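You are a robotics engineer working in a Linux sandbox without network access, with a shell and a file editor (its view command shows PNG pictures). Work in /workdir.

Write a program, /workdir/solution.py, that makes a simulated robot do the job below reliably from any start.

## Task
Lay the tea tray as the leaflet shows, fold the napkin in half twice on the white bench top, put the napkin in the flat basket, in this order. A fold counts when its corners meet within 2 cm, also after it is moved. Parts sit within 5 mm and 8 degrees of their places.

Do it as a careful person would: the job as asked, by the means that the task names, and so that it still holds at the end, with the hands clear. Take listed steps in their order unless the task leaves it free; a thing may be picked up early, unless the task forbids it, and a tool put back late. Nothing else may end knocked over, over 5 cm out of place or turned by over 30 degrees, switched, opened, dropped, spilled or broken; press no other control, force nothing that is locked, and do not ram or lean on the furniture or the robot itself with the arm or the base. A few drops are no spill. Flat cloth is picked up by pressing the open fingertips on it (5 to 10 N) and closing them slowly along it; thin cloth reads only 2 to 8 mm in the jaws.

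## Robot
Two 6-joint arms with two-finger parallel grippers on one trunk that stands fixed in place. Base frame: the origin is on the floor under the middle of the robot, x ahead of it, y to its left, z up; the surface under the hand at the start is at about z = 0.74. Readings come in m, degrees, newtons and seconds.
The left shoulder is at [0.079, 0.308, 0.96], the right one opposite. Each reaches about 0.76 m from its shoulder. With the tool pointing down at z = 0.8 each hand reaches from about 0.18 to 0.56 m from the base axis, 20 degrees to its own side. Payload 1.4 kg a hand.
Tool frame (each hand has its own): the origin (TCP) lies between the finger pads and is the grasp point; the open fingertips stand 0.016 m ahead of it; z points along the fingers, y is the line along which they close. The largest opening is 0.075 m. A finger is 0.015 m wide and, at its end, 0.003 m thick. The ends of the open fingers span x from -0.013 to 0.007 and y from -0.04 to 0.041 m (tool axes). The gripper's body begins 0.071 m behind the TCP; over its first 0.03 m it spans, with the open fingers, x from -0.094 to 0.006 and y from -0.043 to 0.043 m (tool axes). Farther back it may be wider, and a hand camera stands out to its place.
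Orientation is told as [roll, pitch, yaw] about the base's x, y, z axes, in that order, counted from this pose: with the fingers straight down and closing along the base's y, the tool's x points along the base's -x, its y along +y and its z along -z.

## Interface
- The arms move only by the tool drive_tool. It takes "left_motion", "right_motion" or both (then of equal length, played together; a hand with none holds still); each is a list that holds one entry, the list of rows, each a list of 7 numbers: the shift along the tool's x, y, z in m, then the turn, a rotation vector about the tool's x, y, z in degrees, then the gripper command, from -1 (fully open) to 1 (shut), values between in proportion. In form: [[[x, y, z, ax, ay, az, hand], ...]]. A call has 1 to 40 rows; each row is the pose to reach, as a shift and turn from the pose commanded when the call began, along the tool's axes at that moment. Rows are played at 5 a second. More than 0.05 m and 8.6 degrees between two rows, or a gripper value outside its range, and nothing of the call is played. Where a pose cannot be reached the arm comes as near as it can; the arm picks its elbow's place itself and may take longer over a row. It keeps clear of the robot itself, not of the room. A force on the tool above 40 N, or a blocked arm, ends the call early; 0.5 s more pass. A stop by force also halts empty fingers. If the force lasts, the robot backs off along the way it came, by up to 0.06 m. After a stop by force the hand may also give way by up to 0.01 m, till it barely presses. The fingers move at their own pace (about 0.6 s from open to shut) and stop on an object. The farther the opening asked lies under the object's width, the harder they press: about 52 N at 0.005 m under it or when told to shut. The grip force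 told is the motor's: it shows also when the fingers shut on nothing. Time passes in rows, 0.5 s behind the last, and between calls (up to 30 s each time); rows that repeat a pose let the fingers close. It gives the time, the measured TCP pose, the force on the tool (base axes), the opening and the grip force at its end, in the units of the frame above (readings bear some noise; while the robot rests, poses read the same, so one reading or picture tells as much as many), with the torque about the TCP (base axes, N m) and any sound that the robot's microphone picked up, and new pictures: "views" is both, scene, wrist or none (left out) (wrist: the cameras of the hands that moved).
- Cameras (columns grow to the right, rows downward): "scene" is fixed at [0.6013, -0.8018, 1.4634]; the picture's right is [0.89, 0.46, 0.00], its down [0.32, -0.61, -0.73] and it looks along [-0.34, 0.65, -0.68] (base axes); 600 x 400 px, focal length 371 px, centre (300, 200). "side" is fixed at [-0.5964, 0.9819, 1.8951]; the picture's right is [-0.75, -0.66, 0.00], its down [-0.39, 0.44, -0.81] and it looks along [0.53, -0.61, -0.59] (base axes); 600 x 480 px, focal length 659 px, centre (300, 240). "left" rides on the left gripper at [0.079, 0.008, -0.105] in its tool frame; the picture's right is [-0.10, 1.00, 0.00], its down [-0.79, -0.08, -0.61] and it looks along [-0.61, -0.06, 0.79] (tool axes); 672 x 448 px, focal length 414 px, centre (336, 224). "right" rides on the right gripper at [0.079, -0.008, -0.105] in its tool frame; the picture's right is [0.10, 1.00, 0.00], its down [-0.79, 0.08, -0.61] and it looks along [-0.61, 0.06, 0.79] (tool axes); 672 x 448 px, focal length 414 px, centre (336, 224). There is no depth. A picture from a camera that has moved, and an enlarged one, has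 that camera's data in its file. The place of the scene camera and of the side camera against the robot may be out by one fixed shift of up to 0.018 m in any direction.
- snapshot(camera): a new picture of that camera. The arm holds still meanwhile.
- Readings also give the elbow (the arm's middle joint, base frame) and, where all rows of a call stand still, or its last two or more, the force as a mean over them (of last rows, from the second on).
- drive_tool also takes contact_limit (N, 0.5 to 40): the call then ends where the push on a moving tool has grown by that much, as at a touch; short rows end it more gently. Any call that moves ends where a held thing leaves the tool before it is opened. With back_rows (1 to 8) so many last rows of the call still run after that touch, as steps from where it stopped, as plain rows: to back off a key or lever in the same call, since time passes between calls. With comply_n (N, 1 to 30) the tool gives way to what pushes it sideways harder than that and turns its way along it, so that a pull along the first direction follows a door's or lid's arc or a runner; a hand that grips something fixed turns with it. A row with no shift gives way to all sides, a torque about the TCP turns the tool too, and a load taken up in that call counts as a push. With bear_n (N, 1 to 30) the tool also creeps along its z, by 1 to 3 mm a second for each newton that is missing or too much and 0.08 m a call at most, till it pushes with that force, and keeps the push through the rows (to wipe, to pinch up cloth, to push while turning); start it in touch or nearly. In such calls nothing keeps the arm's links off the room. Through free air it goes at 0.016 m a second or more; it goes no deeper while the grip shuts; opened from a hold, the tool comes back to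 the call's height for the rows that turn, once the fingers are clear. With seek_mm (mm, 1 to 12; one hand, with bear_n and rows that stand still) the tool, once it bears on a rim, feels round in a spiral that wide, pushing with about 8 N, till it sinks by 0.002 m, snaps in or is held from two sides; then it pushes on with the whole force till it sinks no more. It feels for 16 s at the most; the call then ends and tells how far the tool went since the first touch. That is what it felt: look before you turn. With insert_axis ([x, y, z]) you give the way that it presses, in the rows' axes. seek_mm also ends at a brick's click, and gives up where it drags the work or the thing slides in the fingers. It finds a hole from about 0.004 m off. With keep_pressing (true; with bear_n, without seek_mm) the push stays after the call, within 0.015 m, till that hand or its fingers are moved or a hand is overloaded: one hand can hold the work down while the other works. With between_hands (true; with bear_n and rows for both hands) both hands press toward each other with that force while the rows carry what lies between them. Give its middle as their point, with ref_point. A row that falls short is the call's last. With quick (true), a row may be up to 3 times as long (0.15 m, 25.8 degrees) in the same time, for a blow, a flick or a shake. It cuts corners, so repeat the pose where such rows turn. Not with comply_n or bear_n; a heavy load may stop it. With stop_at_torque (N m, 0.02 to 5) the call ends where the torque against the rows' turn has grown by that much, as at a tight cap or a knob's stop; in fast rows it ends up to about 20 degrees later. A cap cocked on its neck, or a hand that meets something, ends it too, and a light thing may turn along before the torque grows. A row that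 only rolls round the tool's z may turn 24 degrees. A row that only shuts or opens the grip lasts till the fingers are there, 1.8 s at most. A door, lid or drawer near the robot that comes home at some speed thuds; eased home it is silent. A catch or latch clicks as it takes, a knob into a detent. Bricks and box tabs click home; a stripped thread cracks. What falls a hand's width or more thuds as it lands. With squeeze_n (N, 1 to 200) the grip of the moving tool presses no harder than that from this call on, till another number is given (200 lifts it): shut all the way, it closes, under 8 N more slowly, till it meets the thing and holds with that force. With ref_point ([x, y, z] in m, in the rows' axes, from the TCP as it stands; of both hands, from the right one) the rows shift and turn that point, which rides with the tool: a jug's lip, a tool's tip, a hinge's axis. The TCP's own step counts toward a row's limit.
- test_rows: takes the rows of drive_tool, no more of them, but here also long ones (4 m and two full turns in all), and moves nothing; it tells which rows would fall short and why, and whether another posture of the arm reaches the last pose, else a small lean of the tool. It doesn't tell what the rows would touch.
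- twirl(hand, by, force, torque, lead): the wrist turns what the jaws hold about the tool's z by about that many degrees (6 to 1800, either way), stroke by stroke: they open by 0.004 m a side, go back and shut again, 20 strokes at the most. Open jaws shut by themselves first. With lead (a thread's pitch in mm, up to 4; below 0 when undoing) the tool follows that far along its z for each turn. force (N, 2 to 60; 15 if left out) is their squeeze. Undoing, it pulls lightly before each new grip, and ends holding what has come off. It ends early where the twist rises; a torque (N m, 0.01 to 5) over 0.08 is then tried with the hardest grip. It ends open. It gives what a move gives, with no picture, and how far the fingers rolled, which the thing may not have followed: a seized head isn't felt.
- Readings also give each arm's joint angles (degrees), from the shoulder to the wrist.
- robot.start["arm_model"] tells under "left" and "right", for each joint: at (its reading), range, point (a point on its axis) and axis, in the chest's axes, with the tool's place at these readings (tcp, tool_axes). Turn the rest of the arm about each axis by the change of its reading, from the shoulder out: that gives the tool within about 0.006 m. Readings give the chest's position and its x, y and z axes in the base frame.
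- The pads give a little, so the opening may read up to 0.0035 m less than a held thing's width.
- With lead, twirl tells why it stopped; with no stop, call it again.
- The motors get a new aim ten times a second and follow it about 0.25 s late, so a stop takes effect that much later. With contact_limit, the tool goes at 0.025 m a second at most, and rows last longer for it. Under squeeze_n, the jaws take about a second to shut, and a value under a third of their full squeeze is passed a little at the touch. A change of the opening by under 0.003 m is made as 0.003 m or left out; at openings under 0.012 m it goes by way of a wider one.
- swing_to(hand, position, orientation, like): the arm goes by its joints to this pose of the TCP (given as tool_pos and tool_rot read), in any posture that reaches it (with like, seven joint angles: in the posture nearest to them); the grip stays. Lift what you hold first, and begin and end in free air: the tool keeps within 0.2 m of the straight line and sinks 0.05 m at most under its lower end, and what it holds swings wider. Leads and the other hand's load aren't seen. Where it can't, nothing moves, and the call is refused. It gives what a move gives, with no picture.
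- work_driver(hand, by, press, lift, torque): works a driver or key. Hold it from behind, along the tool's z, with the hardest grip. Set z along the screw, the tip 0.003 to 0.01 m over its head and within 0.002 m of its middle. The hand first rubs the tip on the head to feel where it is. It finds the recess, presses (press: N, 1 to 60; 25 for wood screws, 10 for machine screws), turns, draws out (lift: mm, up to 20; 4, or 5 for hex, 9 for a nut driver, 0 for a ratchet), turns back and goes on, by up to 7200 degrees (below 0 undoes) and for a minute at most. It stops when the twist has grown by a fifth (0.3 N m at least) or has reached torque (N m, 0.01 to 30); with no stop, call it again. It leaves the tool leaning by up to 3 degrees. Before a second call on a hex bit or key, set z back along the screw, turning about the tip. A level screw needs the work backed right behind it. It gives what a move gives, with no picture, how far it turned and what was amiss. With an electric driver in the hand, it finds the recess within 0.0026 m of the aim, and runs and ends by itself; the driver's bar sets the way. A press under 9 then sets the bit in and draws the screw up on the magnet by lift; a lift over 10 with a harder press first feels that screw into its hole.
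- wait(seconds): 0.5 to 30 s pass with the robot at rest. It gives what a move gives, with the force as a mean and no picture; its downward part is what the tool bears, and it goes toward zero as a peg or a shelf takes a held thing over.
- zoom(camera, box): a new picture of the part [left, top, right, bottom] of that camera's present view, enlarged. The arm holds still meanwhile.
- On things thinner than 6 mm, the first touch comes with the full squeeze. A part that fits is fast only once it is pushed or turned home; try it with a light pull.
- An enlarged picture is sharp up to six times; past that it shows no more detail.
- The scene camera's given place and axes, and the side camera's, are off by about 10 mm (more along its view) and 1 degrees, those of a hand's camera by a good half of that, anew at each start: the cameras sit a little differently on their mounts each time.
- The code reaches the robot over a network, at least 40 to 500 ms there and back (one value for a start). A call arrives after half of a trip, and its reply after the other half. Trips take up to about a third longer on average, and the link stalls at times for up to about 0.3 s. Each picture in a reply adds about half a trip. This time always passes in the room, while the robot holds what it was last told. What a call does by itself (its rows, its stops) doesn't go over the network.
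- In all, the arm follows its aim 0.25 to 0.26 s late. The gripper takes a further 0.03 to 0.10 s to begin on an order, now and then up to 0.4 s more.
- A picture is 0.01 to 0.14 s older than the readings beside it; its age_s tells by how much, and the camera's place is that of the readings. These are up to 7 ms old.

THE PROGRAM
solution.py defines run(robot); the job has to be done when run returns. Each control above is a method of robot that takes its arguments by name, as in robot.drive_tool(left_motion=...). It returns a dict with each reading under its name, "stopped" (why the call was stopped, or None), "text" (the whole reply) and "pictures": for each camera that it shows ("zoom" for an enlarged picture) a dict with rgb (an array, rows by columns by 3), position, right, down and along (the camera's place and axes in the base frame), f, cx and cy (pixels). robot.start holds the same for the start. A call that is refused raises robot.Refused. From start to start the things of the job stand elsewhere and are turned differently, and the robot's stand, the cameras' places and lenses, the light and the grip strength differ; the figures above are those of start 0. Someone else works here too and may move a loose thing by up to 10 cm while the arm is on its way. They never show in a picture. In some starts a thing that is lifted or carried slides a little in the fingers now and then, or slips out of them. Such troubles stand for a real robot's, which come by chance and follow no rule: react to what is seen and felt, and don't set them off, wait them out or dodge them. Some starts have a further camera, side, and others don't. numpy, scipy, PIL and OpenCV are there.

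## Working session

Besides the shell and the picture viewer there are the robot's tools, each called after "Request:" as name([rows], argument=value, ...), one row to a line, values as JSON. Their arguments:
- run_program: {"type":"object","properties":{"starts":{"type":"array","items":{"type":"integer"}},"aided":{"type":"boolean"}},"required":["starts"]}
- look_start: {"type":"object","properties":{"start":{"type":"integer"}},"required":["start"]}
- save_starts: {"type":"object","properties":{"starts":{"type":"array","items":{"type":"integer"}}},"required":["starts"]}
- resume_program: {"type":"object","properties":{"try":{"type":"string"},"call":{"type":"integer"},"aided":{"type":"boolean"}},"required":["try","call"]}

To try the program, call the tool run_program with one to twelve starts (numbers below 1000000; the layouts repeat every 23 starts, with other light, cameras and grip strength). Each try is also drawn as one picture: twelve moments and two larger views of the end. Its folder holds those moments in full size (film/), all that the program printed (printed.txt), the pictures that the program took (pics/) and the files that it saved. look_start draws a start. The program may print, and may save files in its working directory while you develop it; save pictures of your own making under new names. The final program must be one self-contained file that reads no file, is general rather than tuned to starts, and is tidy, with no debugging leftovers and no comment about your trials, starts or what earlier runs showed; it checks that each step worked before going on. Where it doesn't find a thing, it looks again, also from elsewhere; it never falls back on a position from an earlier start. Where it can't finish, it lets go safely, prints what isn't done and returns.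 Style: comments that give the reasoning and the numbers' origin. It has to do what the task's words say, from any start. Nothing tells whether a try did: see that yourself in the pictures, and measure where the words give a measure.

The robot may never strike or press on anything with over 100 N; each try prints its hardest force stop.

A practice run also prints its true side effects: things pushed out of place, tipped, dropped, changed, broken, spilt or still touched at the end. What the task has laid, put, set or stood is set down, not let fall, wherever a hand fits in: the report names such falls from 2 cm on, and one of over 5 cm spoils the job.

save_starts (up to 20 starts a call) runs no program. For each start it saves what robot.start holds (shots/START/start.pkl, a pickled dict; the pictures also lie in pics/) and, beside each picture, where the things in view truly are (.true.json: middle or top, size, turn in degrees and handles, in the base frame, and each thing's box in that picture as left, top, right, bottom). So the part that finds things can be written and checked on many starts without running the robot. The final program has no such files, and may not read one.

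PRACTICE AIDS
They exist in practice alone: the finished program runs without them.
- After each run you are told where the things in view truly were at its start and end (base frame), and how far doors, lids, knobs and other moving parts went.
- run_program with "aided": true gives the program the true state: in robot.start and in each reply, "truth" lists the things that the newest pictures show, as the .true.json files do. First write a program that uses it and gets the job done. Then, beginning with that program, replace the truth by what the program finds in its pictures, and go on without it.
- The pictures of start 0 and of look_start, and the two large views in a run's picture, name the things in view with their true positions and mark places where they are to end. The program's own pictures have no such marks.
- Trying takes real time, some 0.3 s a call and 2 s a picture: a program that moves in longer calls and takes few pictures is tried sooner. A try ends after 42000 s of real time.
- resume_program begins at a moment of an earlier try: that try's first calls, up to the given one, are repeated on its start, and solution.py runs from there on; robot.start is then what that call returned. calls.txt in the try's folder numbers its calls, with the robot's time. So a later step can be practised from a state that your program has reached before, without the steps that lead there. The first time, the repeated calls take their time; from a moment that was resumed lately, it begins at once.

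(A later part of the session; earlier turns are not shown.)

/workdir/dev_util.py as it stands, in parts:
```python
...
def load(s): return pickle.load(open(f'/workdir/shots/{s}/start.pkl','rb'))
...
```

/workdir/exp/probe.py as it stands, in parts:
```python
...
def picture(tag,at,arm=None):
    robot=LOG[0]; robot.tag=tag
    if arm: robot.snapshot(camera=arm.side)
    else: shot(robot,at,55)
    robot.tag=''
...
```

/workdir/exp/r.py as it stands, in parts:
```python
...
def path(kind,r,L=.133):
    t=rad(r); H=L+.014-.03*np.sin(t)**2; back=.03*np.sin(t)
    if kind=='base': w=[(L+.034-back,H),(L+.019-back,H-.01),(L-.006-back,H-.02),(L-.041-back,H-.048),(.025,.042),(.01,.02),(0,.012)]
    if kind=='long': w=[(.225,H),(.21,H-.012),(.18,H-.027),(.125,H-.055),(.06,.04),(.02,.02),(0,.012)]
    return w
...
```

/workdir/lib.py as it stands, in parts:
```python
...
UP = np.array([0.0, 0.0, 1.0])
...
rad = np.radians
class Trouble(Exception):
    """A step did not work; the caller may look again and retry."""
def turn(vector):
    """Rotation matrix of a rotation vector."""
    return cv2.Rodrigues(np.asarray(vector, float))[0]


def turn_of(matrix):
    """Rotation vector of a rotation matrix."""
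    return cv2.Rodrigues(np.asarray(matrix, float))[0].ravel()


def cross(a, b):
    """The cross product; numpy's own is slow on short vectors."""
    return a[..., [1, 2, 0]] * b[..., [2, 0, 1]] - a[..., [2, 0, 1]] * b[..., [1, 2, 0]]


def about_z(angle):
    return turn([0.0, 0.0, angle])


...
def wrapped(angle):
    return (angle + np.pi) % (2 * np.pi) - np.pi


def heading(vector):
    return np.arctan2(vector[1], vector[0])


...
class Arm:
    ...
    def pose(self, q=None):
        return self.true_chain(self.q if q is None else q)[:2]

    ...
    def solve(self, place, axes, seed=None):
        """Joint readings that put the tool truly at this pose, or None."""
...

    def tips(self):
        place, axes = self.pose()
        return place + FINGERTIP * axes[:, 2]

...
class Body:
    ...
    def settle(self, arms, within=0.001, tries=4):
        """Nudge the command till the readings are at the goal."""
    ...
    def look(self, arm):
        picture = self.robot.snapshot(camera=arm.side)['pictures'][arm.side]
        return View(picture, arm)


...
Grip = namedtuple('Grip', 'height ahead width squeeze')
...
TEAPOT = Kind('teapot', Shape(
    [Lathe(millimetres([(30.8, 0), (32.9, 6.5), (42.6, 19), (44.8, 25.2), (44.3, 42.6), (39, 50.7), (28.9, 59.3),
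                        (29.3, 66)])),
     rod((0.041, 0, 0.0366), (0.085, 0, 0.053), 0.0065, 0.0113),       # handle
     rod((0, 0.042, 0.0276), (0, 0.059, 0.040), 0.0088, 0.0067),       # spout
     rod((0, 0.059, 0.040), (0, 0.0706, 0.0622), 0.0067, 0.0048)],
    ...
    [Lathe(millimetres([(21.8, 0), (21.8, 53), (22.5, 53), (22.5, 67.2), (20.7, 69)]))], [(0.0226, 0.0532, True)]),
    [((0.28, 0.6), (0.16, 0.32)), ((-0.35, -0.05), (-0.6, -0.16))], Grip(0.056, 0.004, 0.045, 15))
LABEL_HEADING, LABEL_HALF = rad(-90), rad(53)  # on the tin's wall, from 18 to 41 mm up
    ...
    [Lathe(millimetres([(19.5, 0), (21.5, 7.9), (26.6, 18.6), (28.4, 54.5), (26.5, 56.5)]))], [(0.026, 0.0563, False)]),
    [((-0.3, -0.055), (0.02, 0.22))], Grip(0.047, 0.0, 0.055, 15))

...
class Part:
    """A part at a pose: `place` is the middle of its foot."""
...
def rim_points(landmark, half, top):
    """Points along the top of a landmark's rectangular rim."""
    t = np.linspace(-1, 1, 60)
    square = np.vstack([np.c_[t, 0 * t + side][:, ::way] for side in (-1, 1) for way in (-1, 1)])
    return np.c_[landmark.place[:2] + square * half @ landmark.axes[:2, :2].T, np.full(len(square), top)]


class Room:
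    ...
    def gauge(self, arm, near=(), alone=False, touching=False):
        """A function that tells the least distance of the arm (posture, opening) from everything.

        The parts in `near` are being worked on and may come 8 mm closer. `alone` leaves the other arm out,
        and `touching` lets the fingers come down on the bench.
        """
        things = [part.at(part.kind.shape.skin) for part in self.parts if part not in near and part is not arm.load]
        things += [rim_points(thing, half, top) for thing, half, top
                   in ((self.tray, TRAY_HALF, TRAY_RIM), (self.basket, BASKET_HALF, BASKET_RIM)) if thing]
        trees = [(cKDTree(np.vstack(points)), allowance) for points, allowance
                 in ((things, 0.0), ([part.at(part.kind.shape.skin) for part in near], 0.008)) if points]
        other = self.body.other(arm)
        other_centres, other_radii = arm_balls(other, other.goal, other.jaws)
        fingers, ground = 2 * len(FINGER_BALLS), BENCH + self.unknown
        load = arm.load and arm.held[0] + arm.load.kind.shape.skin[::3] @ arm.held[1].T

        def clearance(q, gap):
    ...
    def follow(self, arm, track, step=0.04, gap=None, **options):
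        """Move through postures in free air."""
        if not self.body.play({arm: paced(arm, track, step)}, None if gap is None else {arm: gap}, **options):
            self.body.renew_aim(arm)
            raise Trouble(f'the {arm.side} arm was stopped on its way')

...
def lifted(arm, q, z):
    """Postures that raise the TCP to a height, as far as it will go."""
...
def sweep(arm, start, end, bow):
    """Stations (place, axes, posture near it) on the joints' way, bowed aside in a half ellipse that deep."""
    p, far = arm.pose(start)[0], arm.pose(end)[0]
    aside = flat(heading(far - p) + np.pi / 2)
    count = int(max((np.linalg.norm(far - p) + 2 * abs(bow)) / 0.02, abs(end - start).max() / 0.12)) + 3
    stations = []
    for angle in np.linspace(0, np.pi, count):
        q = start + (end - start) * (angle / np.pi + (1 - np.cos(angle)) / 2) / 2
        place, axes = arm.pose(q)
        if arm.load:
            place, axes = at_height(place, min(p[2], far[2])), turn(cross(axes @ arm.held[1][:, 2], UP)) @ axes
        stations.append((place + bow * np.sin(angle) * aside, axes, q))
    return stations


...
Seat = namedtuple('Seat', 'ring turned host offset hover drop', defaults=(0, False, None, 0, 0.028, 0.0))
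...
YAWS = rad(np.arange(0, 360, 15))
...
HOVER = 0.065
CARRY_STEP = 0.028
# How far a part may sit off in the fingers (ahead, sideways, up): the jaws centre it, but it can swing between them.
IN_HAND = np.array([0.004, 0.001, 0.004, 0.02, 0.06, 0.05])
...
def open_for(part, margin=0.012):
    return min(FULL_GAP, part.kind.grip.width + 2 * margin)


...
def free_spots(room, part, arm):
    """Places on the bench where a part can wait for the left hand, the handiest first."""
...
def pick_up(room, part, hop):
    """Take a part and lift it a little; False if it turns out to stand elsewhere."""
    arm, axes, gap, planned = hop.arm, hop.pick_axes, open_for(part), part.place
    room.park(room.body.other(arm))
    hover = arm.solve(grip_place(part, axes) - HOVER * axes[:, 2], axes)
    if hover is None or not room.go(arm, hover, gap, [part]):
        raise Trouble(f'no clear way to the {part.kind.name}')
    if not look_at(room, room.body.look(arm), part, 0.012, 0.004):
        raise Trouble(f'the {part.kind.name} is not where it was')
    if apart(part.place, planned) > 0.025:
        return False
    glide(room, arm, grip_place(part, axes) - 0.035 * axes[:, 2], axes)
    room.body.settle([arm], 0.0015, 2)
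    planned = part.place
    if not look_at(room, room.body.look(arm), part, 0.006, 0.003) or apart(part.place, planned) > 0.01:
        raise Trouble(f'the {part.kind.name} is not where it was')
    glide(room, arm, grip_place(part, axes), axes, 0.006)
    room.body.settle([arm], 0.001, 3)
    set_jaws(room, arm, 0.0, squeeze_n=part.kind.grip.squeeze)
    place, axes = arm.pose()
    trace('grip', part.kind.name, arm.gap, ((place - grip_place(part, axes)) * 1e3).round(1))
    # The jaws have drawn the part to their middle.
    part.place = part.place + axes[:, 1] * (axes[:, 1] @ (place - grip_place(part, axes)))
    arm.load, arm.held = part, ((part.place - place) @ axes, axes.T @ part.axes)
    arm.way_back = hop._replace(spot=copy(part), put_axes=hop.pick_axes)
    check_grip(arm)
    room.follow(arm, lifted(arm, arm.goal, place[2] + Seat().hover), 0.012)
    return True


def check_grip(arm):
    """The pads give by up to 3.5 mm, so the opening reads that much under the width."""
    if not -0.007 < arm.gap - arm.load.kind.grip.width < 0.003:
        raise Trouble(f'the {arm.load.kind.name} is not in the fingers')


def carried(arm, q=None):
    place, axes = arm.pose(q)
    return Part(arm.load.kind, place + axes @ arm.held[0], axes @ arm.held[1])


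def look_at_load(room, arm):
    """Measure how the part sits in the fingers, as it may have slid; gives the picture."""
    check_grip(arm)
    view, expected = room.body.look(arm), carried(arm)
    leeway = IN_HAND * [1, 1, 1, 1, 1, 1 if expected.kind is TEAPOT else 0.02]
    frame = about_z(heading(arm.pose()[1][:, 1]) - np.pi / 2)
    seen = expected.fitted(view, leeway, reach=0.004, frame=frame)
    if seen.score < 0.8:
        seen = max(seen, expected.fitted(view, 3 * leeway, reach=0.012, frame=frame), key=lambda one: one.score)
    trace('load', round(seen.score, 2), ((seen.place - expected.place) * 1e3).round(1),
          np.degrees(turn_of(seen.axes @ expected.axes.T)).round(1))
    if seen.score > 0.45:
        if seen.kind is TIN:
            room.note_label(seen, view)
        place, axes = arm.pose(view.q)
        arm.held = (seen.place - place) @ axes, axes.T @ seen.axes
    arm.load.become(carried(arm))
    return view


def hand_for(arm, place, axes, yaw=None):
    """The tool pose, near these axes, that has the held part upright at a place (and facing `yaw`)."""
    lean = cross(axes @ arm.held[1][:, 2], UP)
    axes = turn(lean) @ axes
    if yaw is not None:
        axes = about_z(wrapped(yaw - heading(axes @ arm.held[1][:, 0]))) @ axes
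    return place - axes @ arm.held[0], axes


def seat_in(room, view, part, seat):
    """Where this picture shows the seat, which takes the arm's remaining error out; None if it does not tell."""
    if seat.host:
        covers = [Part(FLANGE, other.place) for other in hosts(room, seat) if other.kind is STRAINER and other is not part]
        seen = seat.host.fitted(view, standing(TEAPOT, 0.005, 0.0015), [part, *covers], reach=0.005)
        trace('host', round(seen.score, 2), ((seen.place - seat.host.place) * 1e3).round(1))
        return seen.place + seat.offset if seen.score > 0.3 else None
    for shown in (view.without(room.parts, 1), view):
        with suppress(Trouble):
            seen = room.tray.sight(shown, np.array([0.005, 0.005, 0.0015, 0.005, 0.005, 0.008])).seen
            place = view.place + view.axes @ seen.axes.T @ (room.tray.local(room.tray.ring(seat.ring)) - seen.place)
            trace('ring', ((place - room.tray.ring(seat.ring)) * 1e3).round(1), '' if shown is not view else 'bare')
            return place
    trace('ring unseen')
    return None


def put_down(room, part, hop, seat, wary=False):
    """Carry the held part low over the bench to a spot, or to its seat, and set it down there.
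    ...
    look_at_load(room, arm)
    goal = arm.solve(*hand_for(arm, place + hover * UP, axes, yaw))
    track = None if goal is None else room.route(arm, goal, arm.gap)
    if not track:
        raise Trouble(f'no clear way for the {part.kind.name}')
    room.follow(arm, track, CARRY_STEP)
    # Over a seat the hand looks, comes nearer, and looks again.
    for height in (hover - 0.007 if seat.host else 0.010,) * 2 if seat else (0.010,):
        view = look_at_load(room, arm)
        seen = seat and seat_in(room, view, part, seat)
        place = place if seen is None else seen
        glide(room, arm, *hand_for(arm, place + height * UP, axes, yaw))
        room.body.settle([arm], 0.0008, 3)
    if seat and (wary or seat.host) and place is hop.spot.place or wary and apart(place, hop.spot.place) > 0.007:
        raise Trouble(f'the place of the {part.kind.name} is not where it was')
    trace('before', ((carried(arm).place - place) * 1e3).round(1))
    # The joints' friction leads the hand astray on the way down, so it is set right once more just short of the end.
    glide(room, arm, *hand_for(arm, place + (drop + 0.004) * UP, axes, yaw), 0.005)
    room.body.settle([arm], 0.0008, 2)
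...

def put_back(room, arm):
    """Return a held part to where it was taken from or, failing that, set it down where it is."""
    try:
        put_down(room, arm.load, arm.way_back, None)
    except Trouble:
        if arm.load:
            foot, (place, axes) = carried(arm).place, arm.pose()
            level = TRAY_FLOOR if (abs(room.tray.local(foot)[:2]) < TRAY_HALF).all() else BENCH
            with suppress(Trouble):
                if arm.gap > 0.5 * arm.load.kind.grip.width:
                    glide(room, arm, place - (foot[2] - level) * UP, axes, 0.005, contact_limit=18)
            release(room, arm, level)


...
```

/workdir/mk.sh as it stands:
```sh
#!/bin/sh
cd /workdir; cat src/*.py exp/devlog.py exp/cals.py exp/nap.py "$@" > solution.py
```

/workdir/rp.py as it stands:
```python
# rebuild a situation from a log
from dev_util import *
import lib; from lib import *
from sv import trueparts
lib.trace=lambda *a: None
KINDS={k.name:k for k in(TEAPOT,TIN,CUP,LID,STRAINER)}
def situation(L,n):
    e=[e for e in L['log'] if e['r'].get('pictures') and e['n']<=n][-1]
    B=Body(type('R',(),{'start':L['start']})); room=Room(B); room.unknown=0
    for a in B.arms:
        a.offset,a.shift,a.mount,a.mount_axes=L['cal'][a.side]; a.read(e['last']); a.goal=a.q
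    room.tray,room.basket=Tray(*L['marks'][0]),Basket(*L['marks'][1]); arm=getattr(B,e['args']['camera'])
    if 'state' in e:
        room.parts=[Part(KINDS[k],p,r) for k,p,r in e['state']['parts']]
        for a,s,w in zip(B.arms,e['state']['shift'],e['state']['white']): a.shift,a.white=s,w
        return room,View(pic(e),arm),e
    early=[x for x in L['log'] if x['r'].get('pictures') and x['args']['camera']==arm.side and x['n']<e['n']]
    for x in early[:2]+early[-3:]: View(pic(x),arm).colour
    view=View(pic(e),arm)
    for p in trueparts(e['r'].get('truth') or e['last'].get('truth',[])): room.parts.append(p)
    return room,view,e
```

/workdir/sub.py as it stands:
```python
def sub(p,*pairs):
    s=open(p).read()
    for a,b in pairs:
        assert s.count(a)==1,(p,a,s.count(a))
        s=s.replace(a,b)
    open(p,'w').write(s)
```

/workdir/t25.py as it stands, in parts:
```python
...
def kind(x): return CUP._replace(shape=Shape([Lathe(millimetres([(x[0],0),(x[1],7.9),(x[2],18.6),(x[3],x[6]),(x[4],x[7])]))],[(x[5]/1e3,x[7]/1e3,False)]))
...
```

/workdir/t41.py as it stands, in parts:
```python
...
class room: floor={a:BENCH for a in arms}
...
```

```bash
cd /workdir; cat > /tmp/e.py <<'E'
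import sys; sys.path.insert(0,'/workdir')
from sub import sub
sub('src/70_tray.py',
("CARRY_STEP = 0.028","CARRY_STEP = 0.022"),
('''    room.follow(arm, lifted(arm, arm.goal, place[2] + Seat().hover), 0.012)
    return True
''','''    room.follow(arm, lifted(arm, arm.goal, place[2] + Seat().hover), 0.012)
    # Unless the command makes up for it, the load drags the hand down by as much as half of that height.
    room.body.settle([arm], 0.003, 3)
    return True
'''),
('''as it may have slid; gives the picture."""
    check_grip(arm)
    view, expected = room.body.look(arm), carried(arm)
    leeway = IN_HAND * [1, 1, 1, 1, 1, 1 if expected.kind is TEAPOT else 0.02]
    frame = about_z(heading(arm.pose()[1][:, 1]) - np.pi / 2)
    seen = expected.fitted(view, leeway, reach=0.004, frame=frame)
    if seen.score < 0.8:
        seen = max(seen, expected.fitted(view, 3 * leeway, reach=0.012, frame=frame), key=lambda one: one.score)
''','''as it may have slid or swung; gives the picture."""
    check_grip(arm)
    view, expected, (place, axes) = room.body.look(arm), carried(arm), arm.pose()
    leeway = IN_HAND * [1, 1, 1, 1, 1, 1 if expected.kind is TEAPOT else 0.02]
    frame = about_z(heading(axes[:, 1]) - np.pi / 2)

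    def fitted(swing, slide):
        swung = turn(rad(swing) * frame[:, 1])
        guess = Part(expected.kind, place + swung @ (expected.place + slide * UP - place), swung @ expected.axes)
        return guess.fitted(view, leeway, reach=0.005, frame=frame)
    # From above, a leaning part looks much like an upright one; so another guess must fit clearly better.
    seen = fitted(0, 0)
    for poor, swings, slides in ((0.7, [0], (-0.008, 0.008, -0.016)), (0.48, (25, -25, 50, -50), (0, -0.012))):
        if seen.score < poor:
            other = max((fitted(*guess) for guess in product(swings, slides)), key=lambda one: one.score)
            seen = other if other.score > seen.score + 0.15 else seen
'''),
('''    lean = cross(axes @ arm.held[1][:, 2], UP)
    axes = turn(lean) @ axes
    if yaw''','''    axes = arm.upright(axes)
    if yaw'''),
('''    look_at_load(room, arm)
    goal = arm.solve(*hand_for(arm, place + hover * UP, axes, yaw))
''','''    look_at_load(room, arm)
    check_swing(arm, axes)
    goal = arm.solve(*hand_for(arm, place + hover * UP, axes, yaw))
'''),
('''        view = look_at_load(room, arm)
        seen = seat and''','''        view = look_at_load(room, arm)
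        check_swing(arm, axes)
        seen = seat and'''),
('''def seat_in(room''','''def check_swing(arm, axes):
    """The room round a planned hold allows the hand to make up for about 12 degrees."""
    if np.linalg.norm(turn_of(arm.upright(axes) @ axes.T)) > rad(12):
        raise Trouble(f'the {arm.load.kind.name} has swung in the fingers')


def seat_in(room'''),
('''def put_back(room, arm):
    """Return a held part to where it was taken from or, failing that, set it down where it is."""
    try:
        put_down(room, arm.load, arm.way_back, None)
''','''def way_down(room, arm):
    """A hop that stands the load upright, however it now sits in the fingers: where it came from, or else on a free spot."""
    back, clearance = arm.way_back, room.gauge(arm, alone=True)
    for place, yaw in product([back.spot.place] + free_spots(room, arm.load, arm)[:24:4], sorted(wrapped(YAWS), key=abs)):
        tool_place, axes = hand_for(arm, place, about_z(yaw) @ back.put_axes)
        postures = [arm.solve(tool_place + by, axes) for by in (0, Seat().hover * UP, -HOVER * axes[:, 2])]
        if all(q is not None for q in postures) and clearance(postures[0], open_for(arm.load, 0.005)) > 0.002:
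            return back._replace(spot=Part(arm.load.kind, place), put_axes=axes)
    raise Trouble(f'there is no place to stand the {arm.load.kind.name} on')


def put_back(room, arm):
    """Stand a held part somewhere safe or, failing that, set it down where it is."""
    try:
        check_grip(arm)
        put_down(room, arm.load, way_down(room, arm), None)
'''))
sub('src/20_arm.py',
('''    def tips(self):''','''    def upright(self, axes):
        """The tool axes nearest to these that hold the load upright."""
        top = axes @ self.held[1][:, 2]
        return turn(cross(top, UP) / np.sinc(np.arccos(min(1.0, top[2])) / np.pi)) @ axes

    def tips(self):'''))
sub('src/50_room.py',
("turn(cross(axes @ arm.held[1][:, 2], UP)) @ axes","arm.upright(axes)"),
('''        things += [rim_points(thing, half, top) for thing, half, top
''','''        # A load may slide down in the fingers on its way, so it counts the rims as higher.
        things += [rim_points(thing, half, top + 0.008 * bool(arm.load)) for thing, half, top
'''))
sub('src/45_parts.py',("Grip(0.056, 0.004, 0.045, 15)","Grip(0.056, 0.004, 0.045, 20)"),("Grip(0.047, 0.0, 0.055, 15)","Grip(0.047, 0.0, 0.055, 20)"))
E
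python3 /tmp/e.py; cat src/*.py > lib.py; ./mk.sh; (timeout 570 python3 t71.py 21,18,12,20,0,3 > /tmp/a0 2>&1 & timeout 570 python3 t71.py 9,14,15,1,2,4 > /tmp/a1 2>&1; wait); cat /tmp/a0 /tmp/a1; python3 lay.py | cut -c1-200
```

```text
21 [0.36 0.07 0.74] 16 38.3 | crowd 2.8 pick 10.3 16.1 f1 23.5 19s [ 0.3   -0.053  0.74 ] 40 12.4 | lay 5.7 stow 3.4 detour 0.0 10s
18 [ 0.34  -0.029  0.74 ] 16 34.8 | crowd 1.2 pick 8.5 13.4 f1 26.0 15s [ 0.34  -0.139  0.74 ] 32 21.4 | lay 16.7 stow 1.6 detour 0.0 19s
12 [ 0.32  -0.009  0.74 ] 24 22.7 | crowd 0.0 pick 4.5 10.9 f1 19.0 23s [ 0.32  -0.053  0.74 ] 32 8.8 | lay 5.6 stow 3.1 detour 0.0 21s
20 [ 0.3  -0.04  0.74] 16 26.4 | crowd 1.1 pick 4.4 7.5 f1 19.9 14s [ 0.32  -0.109  0.74 ] 24 20.5 | lay 17.4 stow 0.9 detour 0.0 19s
0 [0.3   0.012 0.74 ] 8 16.8 | crowd 0.0 pick 2.5 2.4 f1 15.1 24s [ 0.32  -0.057  0.74 ] 32 12.2 | lay 10.0 stow 1.2 detour 0.0 22s
3 [0.3   0.059 0.74 ] 16 16.3 | crowd 0.0 pick 1.6 1.9 f1 15.3 21s [0.32 0.01 0.74] 24 6.5 | lay 5.4 stow 0.9 detour 0.0 11s
9 [ 0.32  -0.041  0.74 ] 16 30.3 | crowd 1.9 pick 4.0 7.6 f1 23.3 20s [ 0.32  -0.115  0.74 ] 24 24.0 | lay 20.1 stow 0.9 detour 0.0 22s
14 [ 0.34  -0.005  0.74 ] 32 25.9 | crowd 1.5 pick 0.6 0.7 f1 23.7 17s [ 0.34  -0.029  0.74 ] 32 10.2 | lay 9.1 stow 0.9 detour 0.0 13s
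15 [0.36  0.054 0.74 ] 24 44.2 | crowd 9.9 pick 1.8 1.6 f1 32.8 19s [0.32  0.064 0.74 ] 32 8.3 | lay 6.3 stow 0.9 detour 0.0 12s
1 [0.3   0.052 0.74 ] 8 16.0 | crowd 0.0 pick 2.2 2.1 f1 14.0 17s [ 0.32 -0.04  0.74] 32 5.9 | lay 4.9 stow 0.9 detour 0.0 13s
2 [0.3  0.12 0.74] 16 18.9 | crowd 1.8 pick 1.9 3.9 f1 14.7 20s [0.32  0.025 0.74 ] 32 5.3 | lay 4.4 stow 0.9 detour 0.0 15s
4 [ 0.32  -0.025  0.74 ] 24 21.3 | crowd 0.0 pick 1.3 0.3 f1 21.0 21s [ 0.32  -0.037  0.74 ] 32 12.0 | lay 6.3 stow 5.1 detour 0.0 18s
0 edge 0.18 nap (0.38,-0.15) bask (0.28,-0.45,-91) tray (0.31,0.22,-93) pot (0.52,0.07,4) tin (0.43,0.40,87) cups (0.58,0.26) (0.44,-0.38) (0.61,-0.47) str (0.56,-0.35) lid (0.44,-0.49) leaf (0.74,-0.
1 edge 0.23 nap (0.43,-0.05) bask (0.34,-0.38,-94) tray (0.34,0.30,-93) pot (0.59,0.21,25) tin (0.51,0.38,99) cups (0.63,0.38) (0.63,-0.23) (0.55,-0.38) str (0.59,-0.47) lid (0.52,-0.26) leaf 
2 edge 0.23 nap (0.45,0.05) bask (0.35,-0.28,-99) tray (0.37,0.39,-87) pot (0.58,0.32,0) tin (0.76,0.35,-31) cups (0.65,0.53) (0.68,-0.34) (0.64,-0.24) str (0.55,-0.17) lid (0.55,-0.35) leaf 
3 edge 0.18 nap (0.38,-0.05) bask (0.35,-0.37,13) tray (0.31,0.28,-87) pot (0.52,0.17,-8) tin (0.48,0.43,-46) cups (0.51,0.33) (0.60,-0.55) (0.59,-0.18) str (0.60,-0.00) lid (0.54,-0.46) leaf 
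4 edge 0.18 nap (0.33,-0.09) bask (0.29,-0.39,-91) tray (0.31,0.24,-96) pot (0.56,0.14,1) tin (0.50,0.36,23) cups (0.71,0.19) (0.55,-0.42) (0.61,-0.18) str (0.61,-0.34) lid (0.45,-0.33) leaf 
5 edge 0.23 nap (0.43,-0.05) bask (0.35,-0.35,-102) tray (0.36,0.26,-90) pot (0.58,0.17,-7) tin (0.54,0.40,117) cups (0.67,0.32) (0.63,-0.22) (0.56,-0.44) str (0.52,-0.24) lid (0.67,-0.52) leaf 
6 edge 0.18 nap (0.36,0.10) bask (0.35,-0.20,-102) tray (0.32,0.47,88) pot (0.54,0.41,-46) tin (0.48,0.54,74) cups (0.60,0.26) (0.62,-0.14) (0.46,-0.38) str (0.55,-0.41) lid (0.59,0.01) leaf (0.76,0.1
7 edge 0.18 nap (0.35,-0.15) bask (0.29,-0.42,-90) tray (0.28,0.22,-83) pot (0.58,0.09,3) tin (0.55,0.27,26) cups (0.46,0.21) (0.45,-0.65) (0.61,-0.32) str (0.56,-0.52) lid (0.54,-0.43) leaf 
8 edge 0.18 nap (0.38,-0.00) bask (0.30,-0.32,-93) tray (0.32,0.42,-77) pot (0.54,0.25,10) tin (0.62,0.45,-54) cups (0.30,0.23) (0.51,-0.21) (0.51,-0.43) str (0.60,-0.33) lid (0.50,-0.30) leaf 
9 edge 0.18 nap (0.38,-0.15) bask (0.31,-0.43,-92) tray (0.35,0.13,-180) pot (0.57,0.18,82) tin (0.48,0.33,-168) cups (0.58,0.00) (0.54,-0.55) (0.57,-0.63) str (0.59,-0.14) lid (0.60,-0.31) leaf 
10 edge 0.18 nap (0.38,-0.00) bask (0.29,-0.31,-86) tray (0.30,0.35,-91) pot (0.53,0.23,-14) tin (0.71,0.34,104) cups (0.48,0.46) (0.55,-0.20) (0.66,-0.27) str (0.46,-0.19) lid (0.57,-0.46) leaf 
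11 edge 0.18 nap (0.38,-0.00) bask (0.28,-0.29,-91) tray (0.37,0.49,86) pot (0.55,0.25,-9) tin (0.59,0.38,-148) cups (0.62,0.48) (0.70,-0.27) (0.55,-0.36) str (0.55,-0.45) lid (0.46,-0.28) leaf 
12 edge 0.18 nap (0.37,-0.11) bask (0.29,-0.39,-85) tray (0.36,0.24,-81) pot (0.57,0.17,180) tin (0.60,0.43,-125) cups (0.55,0.33) (0.58,-0.35) (0.66,-0.44) str (0.52,-0.47) lid (0.56,-0.26) leaf 
13 edge 0.18 nap (0.37,-0.01) bask (0.29,-0.30,-89) tray (0.28,0.33,-90) pot (0.50,0.22,4) tin (0.53,0.44,-97) cups (0.55,0.37) (0.69,-0.43) (0.52,-0.35) str (0.57,-0.15) lid (0.46,-0.49) leaf 
14 edge 0.18 nap (0.36,-0.05) bask (0.33,-0.33,-83) tray (0.33,0.25,-98) pot (0.53,0.19,-96) tin (0.61,0.33,-168) cups (0.39,0.49) (0.51,-0.36) (0.46,-0.53) str (0.67,-0.36) lid (0.58,-0.12) leaf 
15 edge 0.23 nap (0.48,0.04) bask (0.35,-0.22,-84) tray (0.35,0.37,-93) pot (0.55,0.28,-7) tin (0.65,0.47,126) cups (0.35,0.56) (0.55,-0.23) (0.61,-0.38) str (0.50,-0.41) lid (0.67,-0.18) leaf 
16 edge 0.18 nap (0.38,-0.05) bask (0.29,-0.36,-91) tray (0.30,0.24,-93) pot (0.50,0.23,-14) tin (0.49,0.48,78) cups (0.47,0.40) (0.51,-0.26) (0.58,-0.18) str (0.47,-0.39) lid (0.58,-0.35) leaf (0.77,
17 edge 0.23 nap (0.39,-0.15) bask (0.36,-0.46,-91) tray (0.34,0.16,-89) pot (0.54,0.09,-6) tin (0.57,0.23,167) cups (0.62,0.36) (0.56,-0.38) (0.58,-0.54) str (0.63,-0.14) lid (0.71,-0.37) leaf 
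18 edge 0.23 nap (0.42,-0.16) bask (0.38,-0.43,-98) tray (0.35,0.15,-85) pot (0.59,0.19,-22) tin (0.36,0.34,1) cups (0.66,0.34) (0.58,-0.38) (0.68,-0.41) str (0.57,-0.48) lid (0.72,-0.57) leaf 
19 edge 0.23 nap (0.45,-0.06) bask (0.34,-0.34,-84) tray (0.36,0.28,-90) pot (0.56,0.19,3) tin (0.76,0.27,-118) cups (0.49,0.48) (0.54,-0.30) (0.53,-0.40) str (0.71,-0.32) lid (0.74,-0.41) leaf 
20 edge 0.18 nap (0.46,-0.14) bask (0.32,-0.44,-91) tray (0.32,0.15,-95) pot (0.53,0.16,176) tin (0.44,0.32,-13) cups (0.61,0.33) (0.58,-0.32) (0.48,-0.53) str (0.48,-0.41) lid (0.58,-0.59) leaf 
21 edge 0.23 nap (0.41,-0.05) bask (0.37,-0.32,-92) tray (0.37,0.24,-90) pot (0.57,0.18,1) tin (0.38,0.45,-75) cups (0.55,0.37) (0.63,-0.20) (0.59,-0.47) str (0.58,-0.32) lid (0.37,-0.52) leaf (0.75,0
22 edge 0.18 nap (0.41,-0.11) bask (0.29,-0.40,-84) tray (0.31,0.20,-90) pot (0.56,0.14,9) tin (0.47,0.29,65) cups (0.67,0.26) (0.66,-0.37) (0.53,-0.43) str (0.58,-0.28) lid (0.64,-0.53) leaf 
```

```bash
cd /workdir; cat t104.py | head -40; for r in 043 044 045 046; do python3 t104.py $r; done 2>&1 | cut -c1-230
```

```text
import glob,sys,re
from rp import *
out=[]
for run in sys.argv[1:]:
  for d in sorted(glob.glob(f'runs/{run}_start*')):
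    try: L=loadlog(d[5:])
    except Exception: continue
    log=L['log']
    idx=[i for i,e in enumerate(log) if e['args'].get('squeeze_n')==30 and 'left_motion' in e['args'] and 'right_motion' in e['args']]
    if not idx or 'cal' not in L: continue
    i=idx[0]; j=next(k for k in range(i,len(log)) if log[k]['args'].get('squeeze_n')==200)
    B=Body(type('R',(),{'start':L['start']}))
    for a in B.arms: a.offset,a.shift,a.mount,a.mount_axes=L['cal'][a.side]
    st=[e for e in log[:j+6] if 'state' in e]
    if st:
        nxt=[e for e in log[j:] if 'state' in e]
        for a,s in zip(B.arms,nxt[0]['state']['shift']): a.shift=s
    def C(e):
        T=[t for t in e['r'].get('truth',[]) if t['name']=='napkin']; return np.array(T[0]['own_corners'])[[2,1,0,3]] if T else None
    c0,c1=C(log[i-1]),C(log[j])
    if c0 is None or c1 is None: continue
    left,right=(c0[2]+c0[3])/2,(c0[0]+c0[1])/2; line=Sheet((left+right)/2,heading(right-left)+np.pi/2)
    D=line.local(c1)-line.local(c0)
    s=f"{d[5:].replace('_start','/'):8s} y={line.origin[1]:5.2f} x={line.origin[0]:4.2f}"
    for a,(far,near) in zip(B.arms,((3,2),(0,1))):
        a.read(log[i-1]['last']); t0=line.local(a.tips()); R=a.pose()[1]; f0=a.force.copy(); lean0=np.degrees(np.arcsin(R[:,2]@line.v)); tilt=np.degrees(np.arcsin(R[:,2]@line.u)); sp=np.sign(R[:,0]@line.u)
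        a.read(log[j]['last']); t1=line.local(a.tips()); lean1=np.degrees(np.arcsin(a.pose()[1][:,2]@line.v))
        s+=f" | {a.side[0]} tilt{tilt:4.0f} s{sp:2.0f} at{t0[0]:5.0f},{t0[1]:3.0f} d{(t1-t0)[0]:3.0f},{(t1-t0)[1]:3.0f} ln{lean0:4.1f},{lean1:4.1f} F{f0[2]:3.0f} in far{-D[far,1]:3.0f} near{D[near,1]:3.0f} g{a.gap*1e3:3.1f}"+(' **' if abs(D[far,1]+D[near,1])>14 else '   ')
    print(s,j-i)
043/100  y= 0.00 x=0.38 | l tilt  24 s-1 at -126,  2 d  0, -4 ln 0.4,-0.6 F 11 in far 26 near 26 g2.0    | r tilt  -8 s 1 at  114,  2 d -2,  1 ln-0.5,-0.5 F 10 in far 37 near 22 g2.0 ** 1
043/101  y=-0.15 x=0.38 | l tilt  32 s-1 at -121,  3 d  1,  2 ln-0.3,-0.1 F 12 in far 16 near 31 g1.8 ** | r tilt  -0 s 1 at  117, -2 d  1, -0 ln-0.4,-0.6 F 10 in far 25 near 21 g1.8    1
043/102  y= 0.00 x=0.38 | l tilt  16 s-1 at -122,  2 d -0, -1 ln-0.7,-0.9 F 10 in far 21 near 29 g1.8    | r tilt  -0 s 1 at  124, -2 d  1, -1 ln-0.4,-0.6 F 11 in far 21 near 25 g1.8    1
043/103  y= 0.00 x=0.38 | l tilt  24 s-1 at -129,  2 d -0, -2 ln 0.1,-0.5 F 11 in far 23 near 28 g2.0    | r tilt  -0 s 1 at  114,  2 d  0, -1 ln-0.5,-0.6 F 10 in far 22 near 24 g2.0    1
043/104  y=-0.11 x=0.36 | l tilt  33 s-1 at -121,  3 d -0, -4 ln 0.0,-1.0 F 10 in far 22 near 24 g1.8    | r tilt  -0 s 1 at  118, -1 d  1, -1 ln-0.0,-0.3 F 10 in far 26 near 20 g1.8    2
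043/106  y=-0.05 x=0.36 | l tilt  33 s-1 at -117,  2 d -0, -1 ln 0.3, 0.1 F 10 in far 29 near 20 g1.7    | r tilt  -0 s 1 at  122,  1 d  1, -1 ln-0.3,-0.5 F 12 in far 23 near 23 g1.7    3
043/107  y= 0.05 x=0.48 | l tilt  16 s-1 at -116,  1 d -0, -0 ln-0.4,-0.4 F 11 in far 25 near 23 g1.8    | r tilt   0 s 1 at  128,  1 d  0, -2 ln-0.4,-0.6 F 10 in far 21 near 26 g2.0    2
043/108  y=-0.05 x=0.38 | l tilt   8 s-1 at -123,  1 d -1, -2 ln-0.4,-0.8 F 12 in far 24 near 27 g1.9    | r tilt  -0 s 1 at  119, -4 d  0, -1 ln-0.2,-0.5 F 11 in far 24 near 23 g1.8    1
043/109  y=-0.14 x=0.38 | l tilt  33 s-1 at -116,  0 d -0, -1 ln-0.3,-0.7 F 11 in far 27 near 20 g1.9    | r tilt  -0 s 1 at  119, -3 d  1,  0 ln-0.5,-0.5 F 12 in far 25 near 21 g1.9    2
043/111  y=-0.06 x=0.45 | l tilt  32 s-1 at -122,  1 d  1,  6 ln-0.1, 0.9 F 12 in far 14 near 37 g1.9 ** | r tilt  -0 s 1 at  118, -3 d  1, -1 ln-0.3,-0.5 F 11 in far 25 near 21 g1.9    2
043/112  y=-0.14 x=0.45 | l tilt  33 s-1 at -119, -1 d -1, -1 ln 0.1,-0.1 F 10 in far 25 near 21 g2.1    | r tilt  -0 s 1 at  119,  1 d  1, -2 ln-0.1,-0.7 F 10 in far 23 near 22 g1.9    2
043/21   y=-0.04 x=0.41 | l tilt  16 s-1 at -122,  1 d  1, -1 ln-0.3,-0.7 F 10 in far 25 near 26 g2.0    | r tilt   0 s 1 at  121,  1 d  1, -2 ln-0.5,-0.7 F 11 in far 21 near 25 g1.8    1
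044/230  y=-0.15 x=0.38 | l tilt  32 s-1 at -118,  0 d  1, -2 ln 0.4, 0.1 F 12 in far 31 near 44 g2.1    | r tilt  -1 s 1 at  125, -1 d  1, -3 ln 0.2,-0.6 F 12 in far 24 near 22 g2.0    1
044/232  y= 0.05 x=0.45 | l tilt   8 s-1 at -123, -3 d -1,  1 ln-0.3,-0.1 F 11 in far 28 near 19 g2.0    | r tilt -16 s 1 at  128, -1 d -0,  0 ln-0.1,-0.2 F 10 in far 23 near 24 g2.0    1
044/235  y=-0.05 x=0.42 | l tilt   8 s-1 at -124,  2 d -0, -1 ln-0.1,-0.5 F 12 in far 31 near 21 g1.9    | r tilt  -0 s 1 at  125, -4 d  0, -0 ln-0.5,-0.5 F 11 in far 25 near 21 g1.9    1
044/236  y= 0.10 x=0.36 | l tilt   8 s-1 at -127, -3 d  0,  2 ln-0.7,-0.3 F 11 in far 27 near 22 g1.8    | r tilt  -8 s 1 at  124, -1 d  0, -1 ln-0.3,-0.3 F 10 in far 22 near 24 g1.8    2
044/239  y=-0.15 x=0.38 | l tilt   8 s-1 at -119,  2 d -1,  2 ln-0.4,-0.2 F 10 in far 29 near 20 g2.0    | r tilt  -1 s 1 at  129,  2 d -0, -2 ln-0.3,-0.6 F 10 in far 24 near 22 g2.0    2
044/242  y=-0.11 x=0.36 | l tilt  24 s-1 at -123,  0 d  2, -3 ln 0.1,-0.4 F 11 in far 16 near 44 g3.2 ** | r tilt  -1 s 1 at  123, -2 d  1, -2 ln-0.1,-0.7 F 11 in far 24 near 24 g1.6    1
044/248  y=-0.16 x=0.41 | l tilt  16 s-1 at -120,  1 d  1, -0 ln-0.1,-0.4 F 12 in far 30 near 52 g2.0 ** | r tilt  -0 s 1 at  126,  2 d  0, -1 ln-0.0,-0.4 F 11 in far 25 near 22 g2.0    1
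044/250  y=-0.14 x=0.45 | l tilt  16 s-1 at -117,  0 d  1,  1 ln-0.5,-0.3 F 11 in far 27 near 20 g1.9    | r tilt  -0 s 1 at  128, -1 d  0, -3 ln-0.5,-0.7 F 11 in far 25 near 20 g2.0    3
044/251  y=-0.04 x=0.41 | l tilt   8 s-1 at -124,  0 d -0,  0 ln-0.4,-0.4 F 10 in far 25 near 24 g2.0    | r tilt  -0 s 1 at  125, -2 d  0, -2 ln-0.2,-0.4 F 11 in far 23 near 21 g2.0    1
045/210  y=-0.05 x=0.38 | l tilt   0 s-1 at -124, -4 d  0,  1 ln-0.4,-0.1 F 11 in far 27 near 23 g2.0    | r tilt   0 s-1 at  128, -8 d -0, -1 ln-0.4,-0.6 F 10 in far 22 near 24 g1.8    1
045/211  y=-0.08 x=0.32 | l tilt   0 s-1 at -127, -1 d -0, -0 ln-0.2,-0.2 F 10 in far 22 near 27 g1.9    | r tilt   0 s-1 at  126, -3 d -2,  3 ln-0.5, 0.3 F 10 in far 40 near 39 g1.8    2
045/230  y=-0.15 x=0.38 | l tilt   8 s-1 at -124, -3 d  1,  1 ln-0.5,-0.2 F 10 in far 26 near 27 g2.0    | r tilt  -0 s 1 at  125, -2 d  0, -2 ln-0.0,-0.5 F 10 in far 24 near 23 g1.8    2
045/232  y= 0.05 x=0.45 | l tilt   0 s-1 at -127, -2 d -0,  0 ln-0.5,-0.4 F 12 in far 26 near 24 g2.0    | r tilt   0 s 1 at  125, -1 d -0,  0 ln-0.4,-0.3 F 11 in far 23 near 23 g2.0    1
045/235  y=-0.05 x=0.42 | l tilt  -0 s-1 at -126, -1 d  0, -0 ln-0.4,-0.3 F 11 in far 26 near 24 g1.9    | r tilt  -0 s 1 at  125, -1 d -0,  0 ln-0.4,-0.4 F 10 in far 23 near 24 g1.9    2
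045/239  y=-0.15 x=0.38 | l tilt   0 s-1 at -126, -1 d -0,  1 ln-0.4,-0.3 F 10 in far 26 near 24 g2.0    | r tilt  -0 s 1 at  124, -1 d  1, -1 ln-0.2,-0.4 F 10 in far 26 near 20 g2.0    2
045/242  y=-0.11 x=0.36 | l tilt   0 s-1 at -127, -1 d -0,  0 ln-0.4,-0.3 F 11 in far 25 near 24 g1.9    | r tilt  -1 s 1 at  123, -6 d  1, -0 ln-0.6,-0.6 F 12 in far 25 near 22 g1.8    2
045/245  y= 0.05 x=0.48 | l tilt   0 s-1 at -127, -2 d  0,  1 ln-0.4,-0.2 F 11 in far 27 near 23 g2.0    | r tilt   0 s-1 at  125, -2 d -0, -0 ln-0.4,-0.5 F 10 in far 25 near 22 g1.7    2
045/247  y=-0.14 x=0.38 | l tilt   8 s-1 at -121, -0 d -0, -0 ln-0.5,-0.4 F 12 in far 25 near 27 g1.8    | r tilt   0 s 1 at  128, -1 d  1,  1 ln-0.5,-0.1 F 11 in far 26 near 20 g2.2    1
045/250  y=-0.14 x=0.45 | l tilt   8 s-1 at -119,  1 d -0, -1 ln-0.3,-0.4 F 11 in far 22 near 29 g1.9    | r tilt  -0 s 1 at  129, -1 d  1, -1 ln-0.3,-0.6 F 10 in far 25 near 19 g1.9    2
046/209  y= 0.05 x=0.45 | l tilt   0 s-1 at -129, -4 d -0,  1 ln-0.7,-0.6 F 12 in far 26 near 23 g2.0    | r tilt  -0 s 1 at  124, -0 d  1,  0 ln-0.4,-0.3 F 12 in far 24 near 23 g1.8    2
046/210  y=-0.05 x=0.38 | l tilt   0 s-1 at -125, -5 d  0,  2 ln-0.5,-0.1 F 12 in far 28 near 23 g2.0    | r tilt   0 s-1 at  127, -7 d -0, -2 ln-0.2,-0.6 F 12 in far 22 near 25 g1.9    1
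046/211  y=-0.08 x=0.32 | l tilt   0 s-1 at -129, -2 d  0,  0 ln-0.4,-0.4 F 10 in far 22 near 27 g1.9    | r tilt   0 s-1 at  125, -4 d -2,  0 ln-0.3,-0.4 F 12 in far 55 near 26 g1.9 ** 1
046/212  y=-0.05 x=0.42 | l tilt   0 s-1 at -124, -2 d -0, -0 ln-0.3,-0.3 F 12 in far 28 near 25 g1.9    | r tilt   0 s 1 at  124, -0 d  1, -1 ln-0.5,-0.7 F 11 in far 23 near 23 g1.9    3
046/230  y=-0.15 x=0.38 | l tilt   8 s-1 at -124, -3 d  0,  0 ln-0.5,-0.3 F 10 in far 27 near 24 g2.0    | r tilt  -0 s 1 at  126, -2 d  1, -2 ln-0.2,-0.6 F 11 in far 24 near 23 g2.0    1
046/232  y= 0.05 x=0.45 | l tilt   0 s-1 at -125,  2 d  1, -2 ln-0.1,-0.6 F 11 in far 26 near 24 g2.0    | r tilt  -0 s 1 at  126, -1 d  1,  0 ln-0.3,-0.2 F 11 in far 24 near 22 g2.0    1
046/235  y=-0.05 x=0.42 | l tilt  -0 s-1 at -125, -1 d  0, -0 ln-0.4,-0.4 F 11 in far 26 near 24 g1.9    | r tilt   0 s 1 at  123, -1 d  0, -1 ln-0.5,-0.6 F 12 in far 22 near 24 g1.9    1
046/239  y=-0.15 x=0.38 | l tilt   0 s-1 at -125, -0 d -0,  0 ln-0.3,-0.3 F 12 in far 27 near 25 g2.0    | r tilt  -0 s 1 at  123, -1 d  0, -1 ln-0.4,-0.5 F 12 in far 26 near 20 g1.8    2
046/242  y=-0.11 x=0.36 | l tilt   0 s-1 at -128, -1 d -0,  1 ln-0.6,-0.4 F 12 in far 24 near 24 g2.0    | r tilt  -1 s 1 at  123, -7 d -1,  1 ln-0.9,-0.5 F 11 in far 25 near 22 g1.8    1
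046/245  y= 0.05 x=0.48 | l tilt   0 s-1 at -127, -0 d  0, -1 ln-0.2,-0.4 F 11 in far 26 near 23 g2.0    | r tilt  -0 s 1 at  124, -1 d  0, -1 ln-0.4,-0.5 F 11 in far 26 near 21 g2.0    1
046/247  y=-0.14 x=0.38 | l tilt   8 s-1 at -122,  0 d -1, -2 ln-0.3,-0.6 F 12 in far 26 near 25 g1.8    | r tilt  -1 s 1 at  127, -1 d  0,  0 ln-0.4,-0.3 F 12 in far 26 near 20 g1.8    1
046/250  y=-0.14 x=0.45 | l tilt   8 s-1 at -119,  1 d -0, -0 ln-0.2,-0.2 F 11 in far 22 near 29 g1.9    | r tilt  -0 s 1 at  129, -2 d  1, -0 ln-0.6,-0.6 F 10 in far 24 near 21 g1.9    2
```

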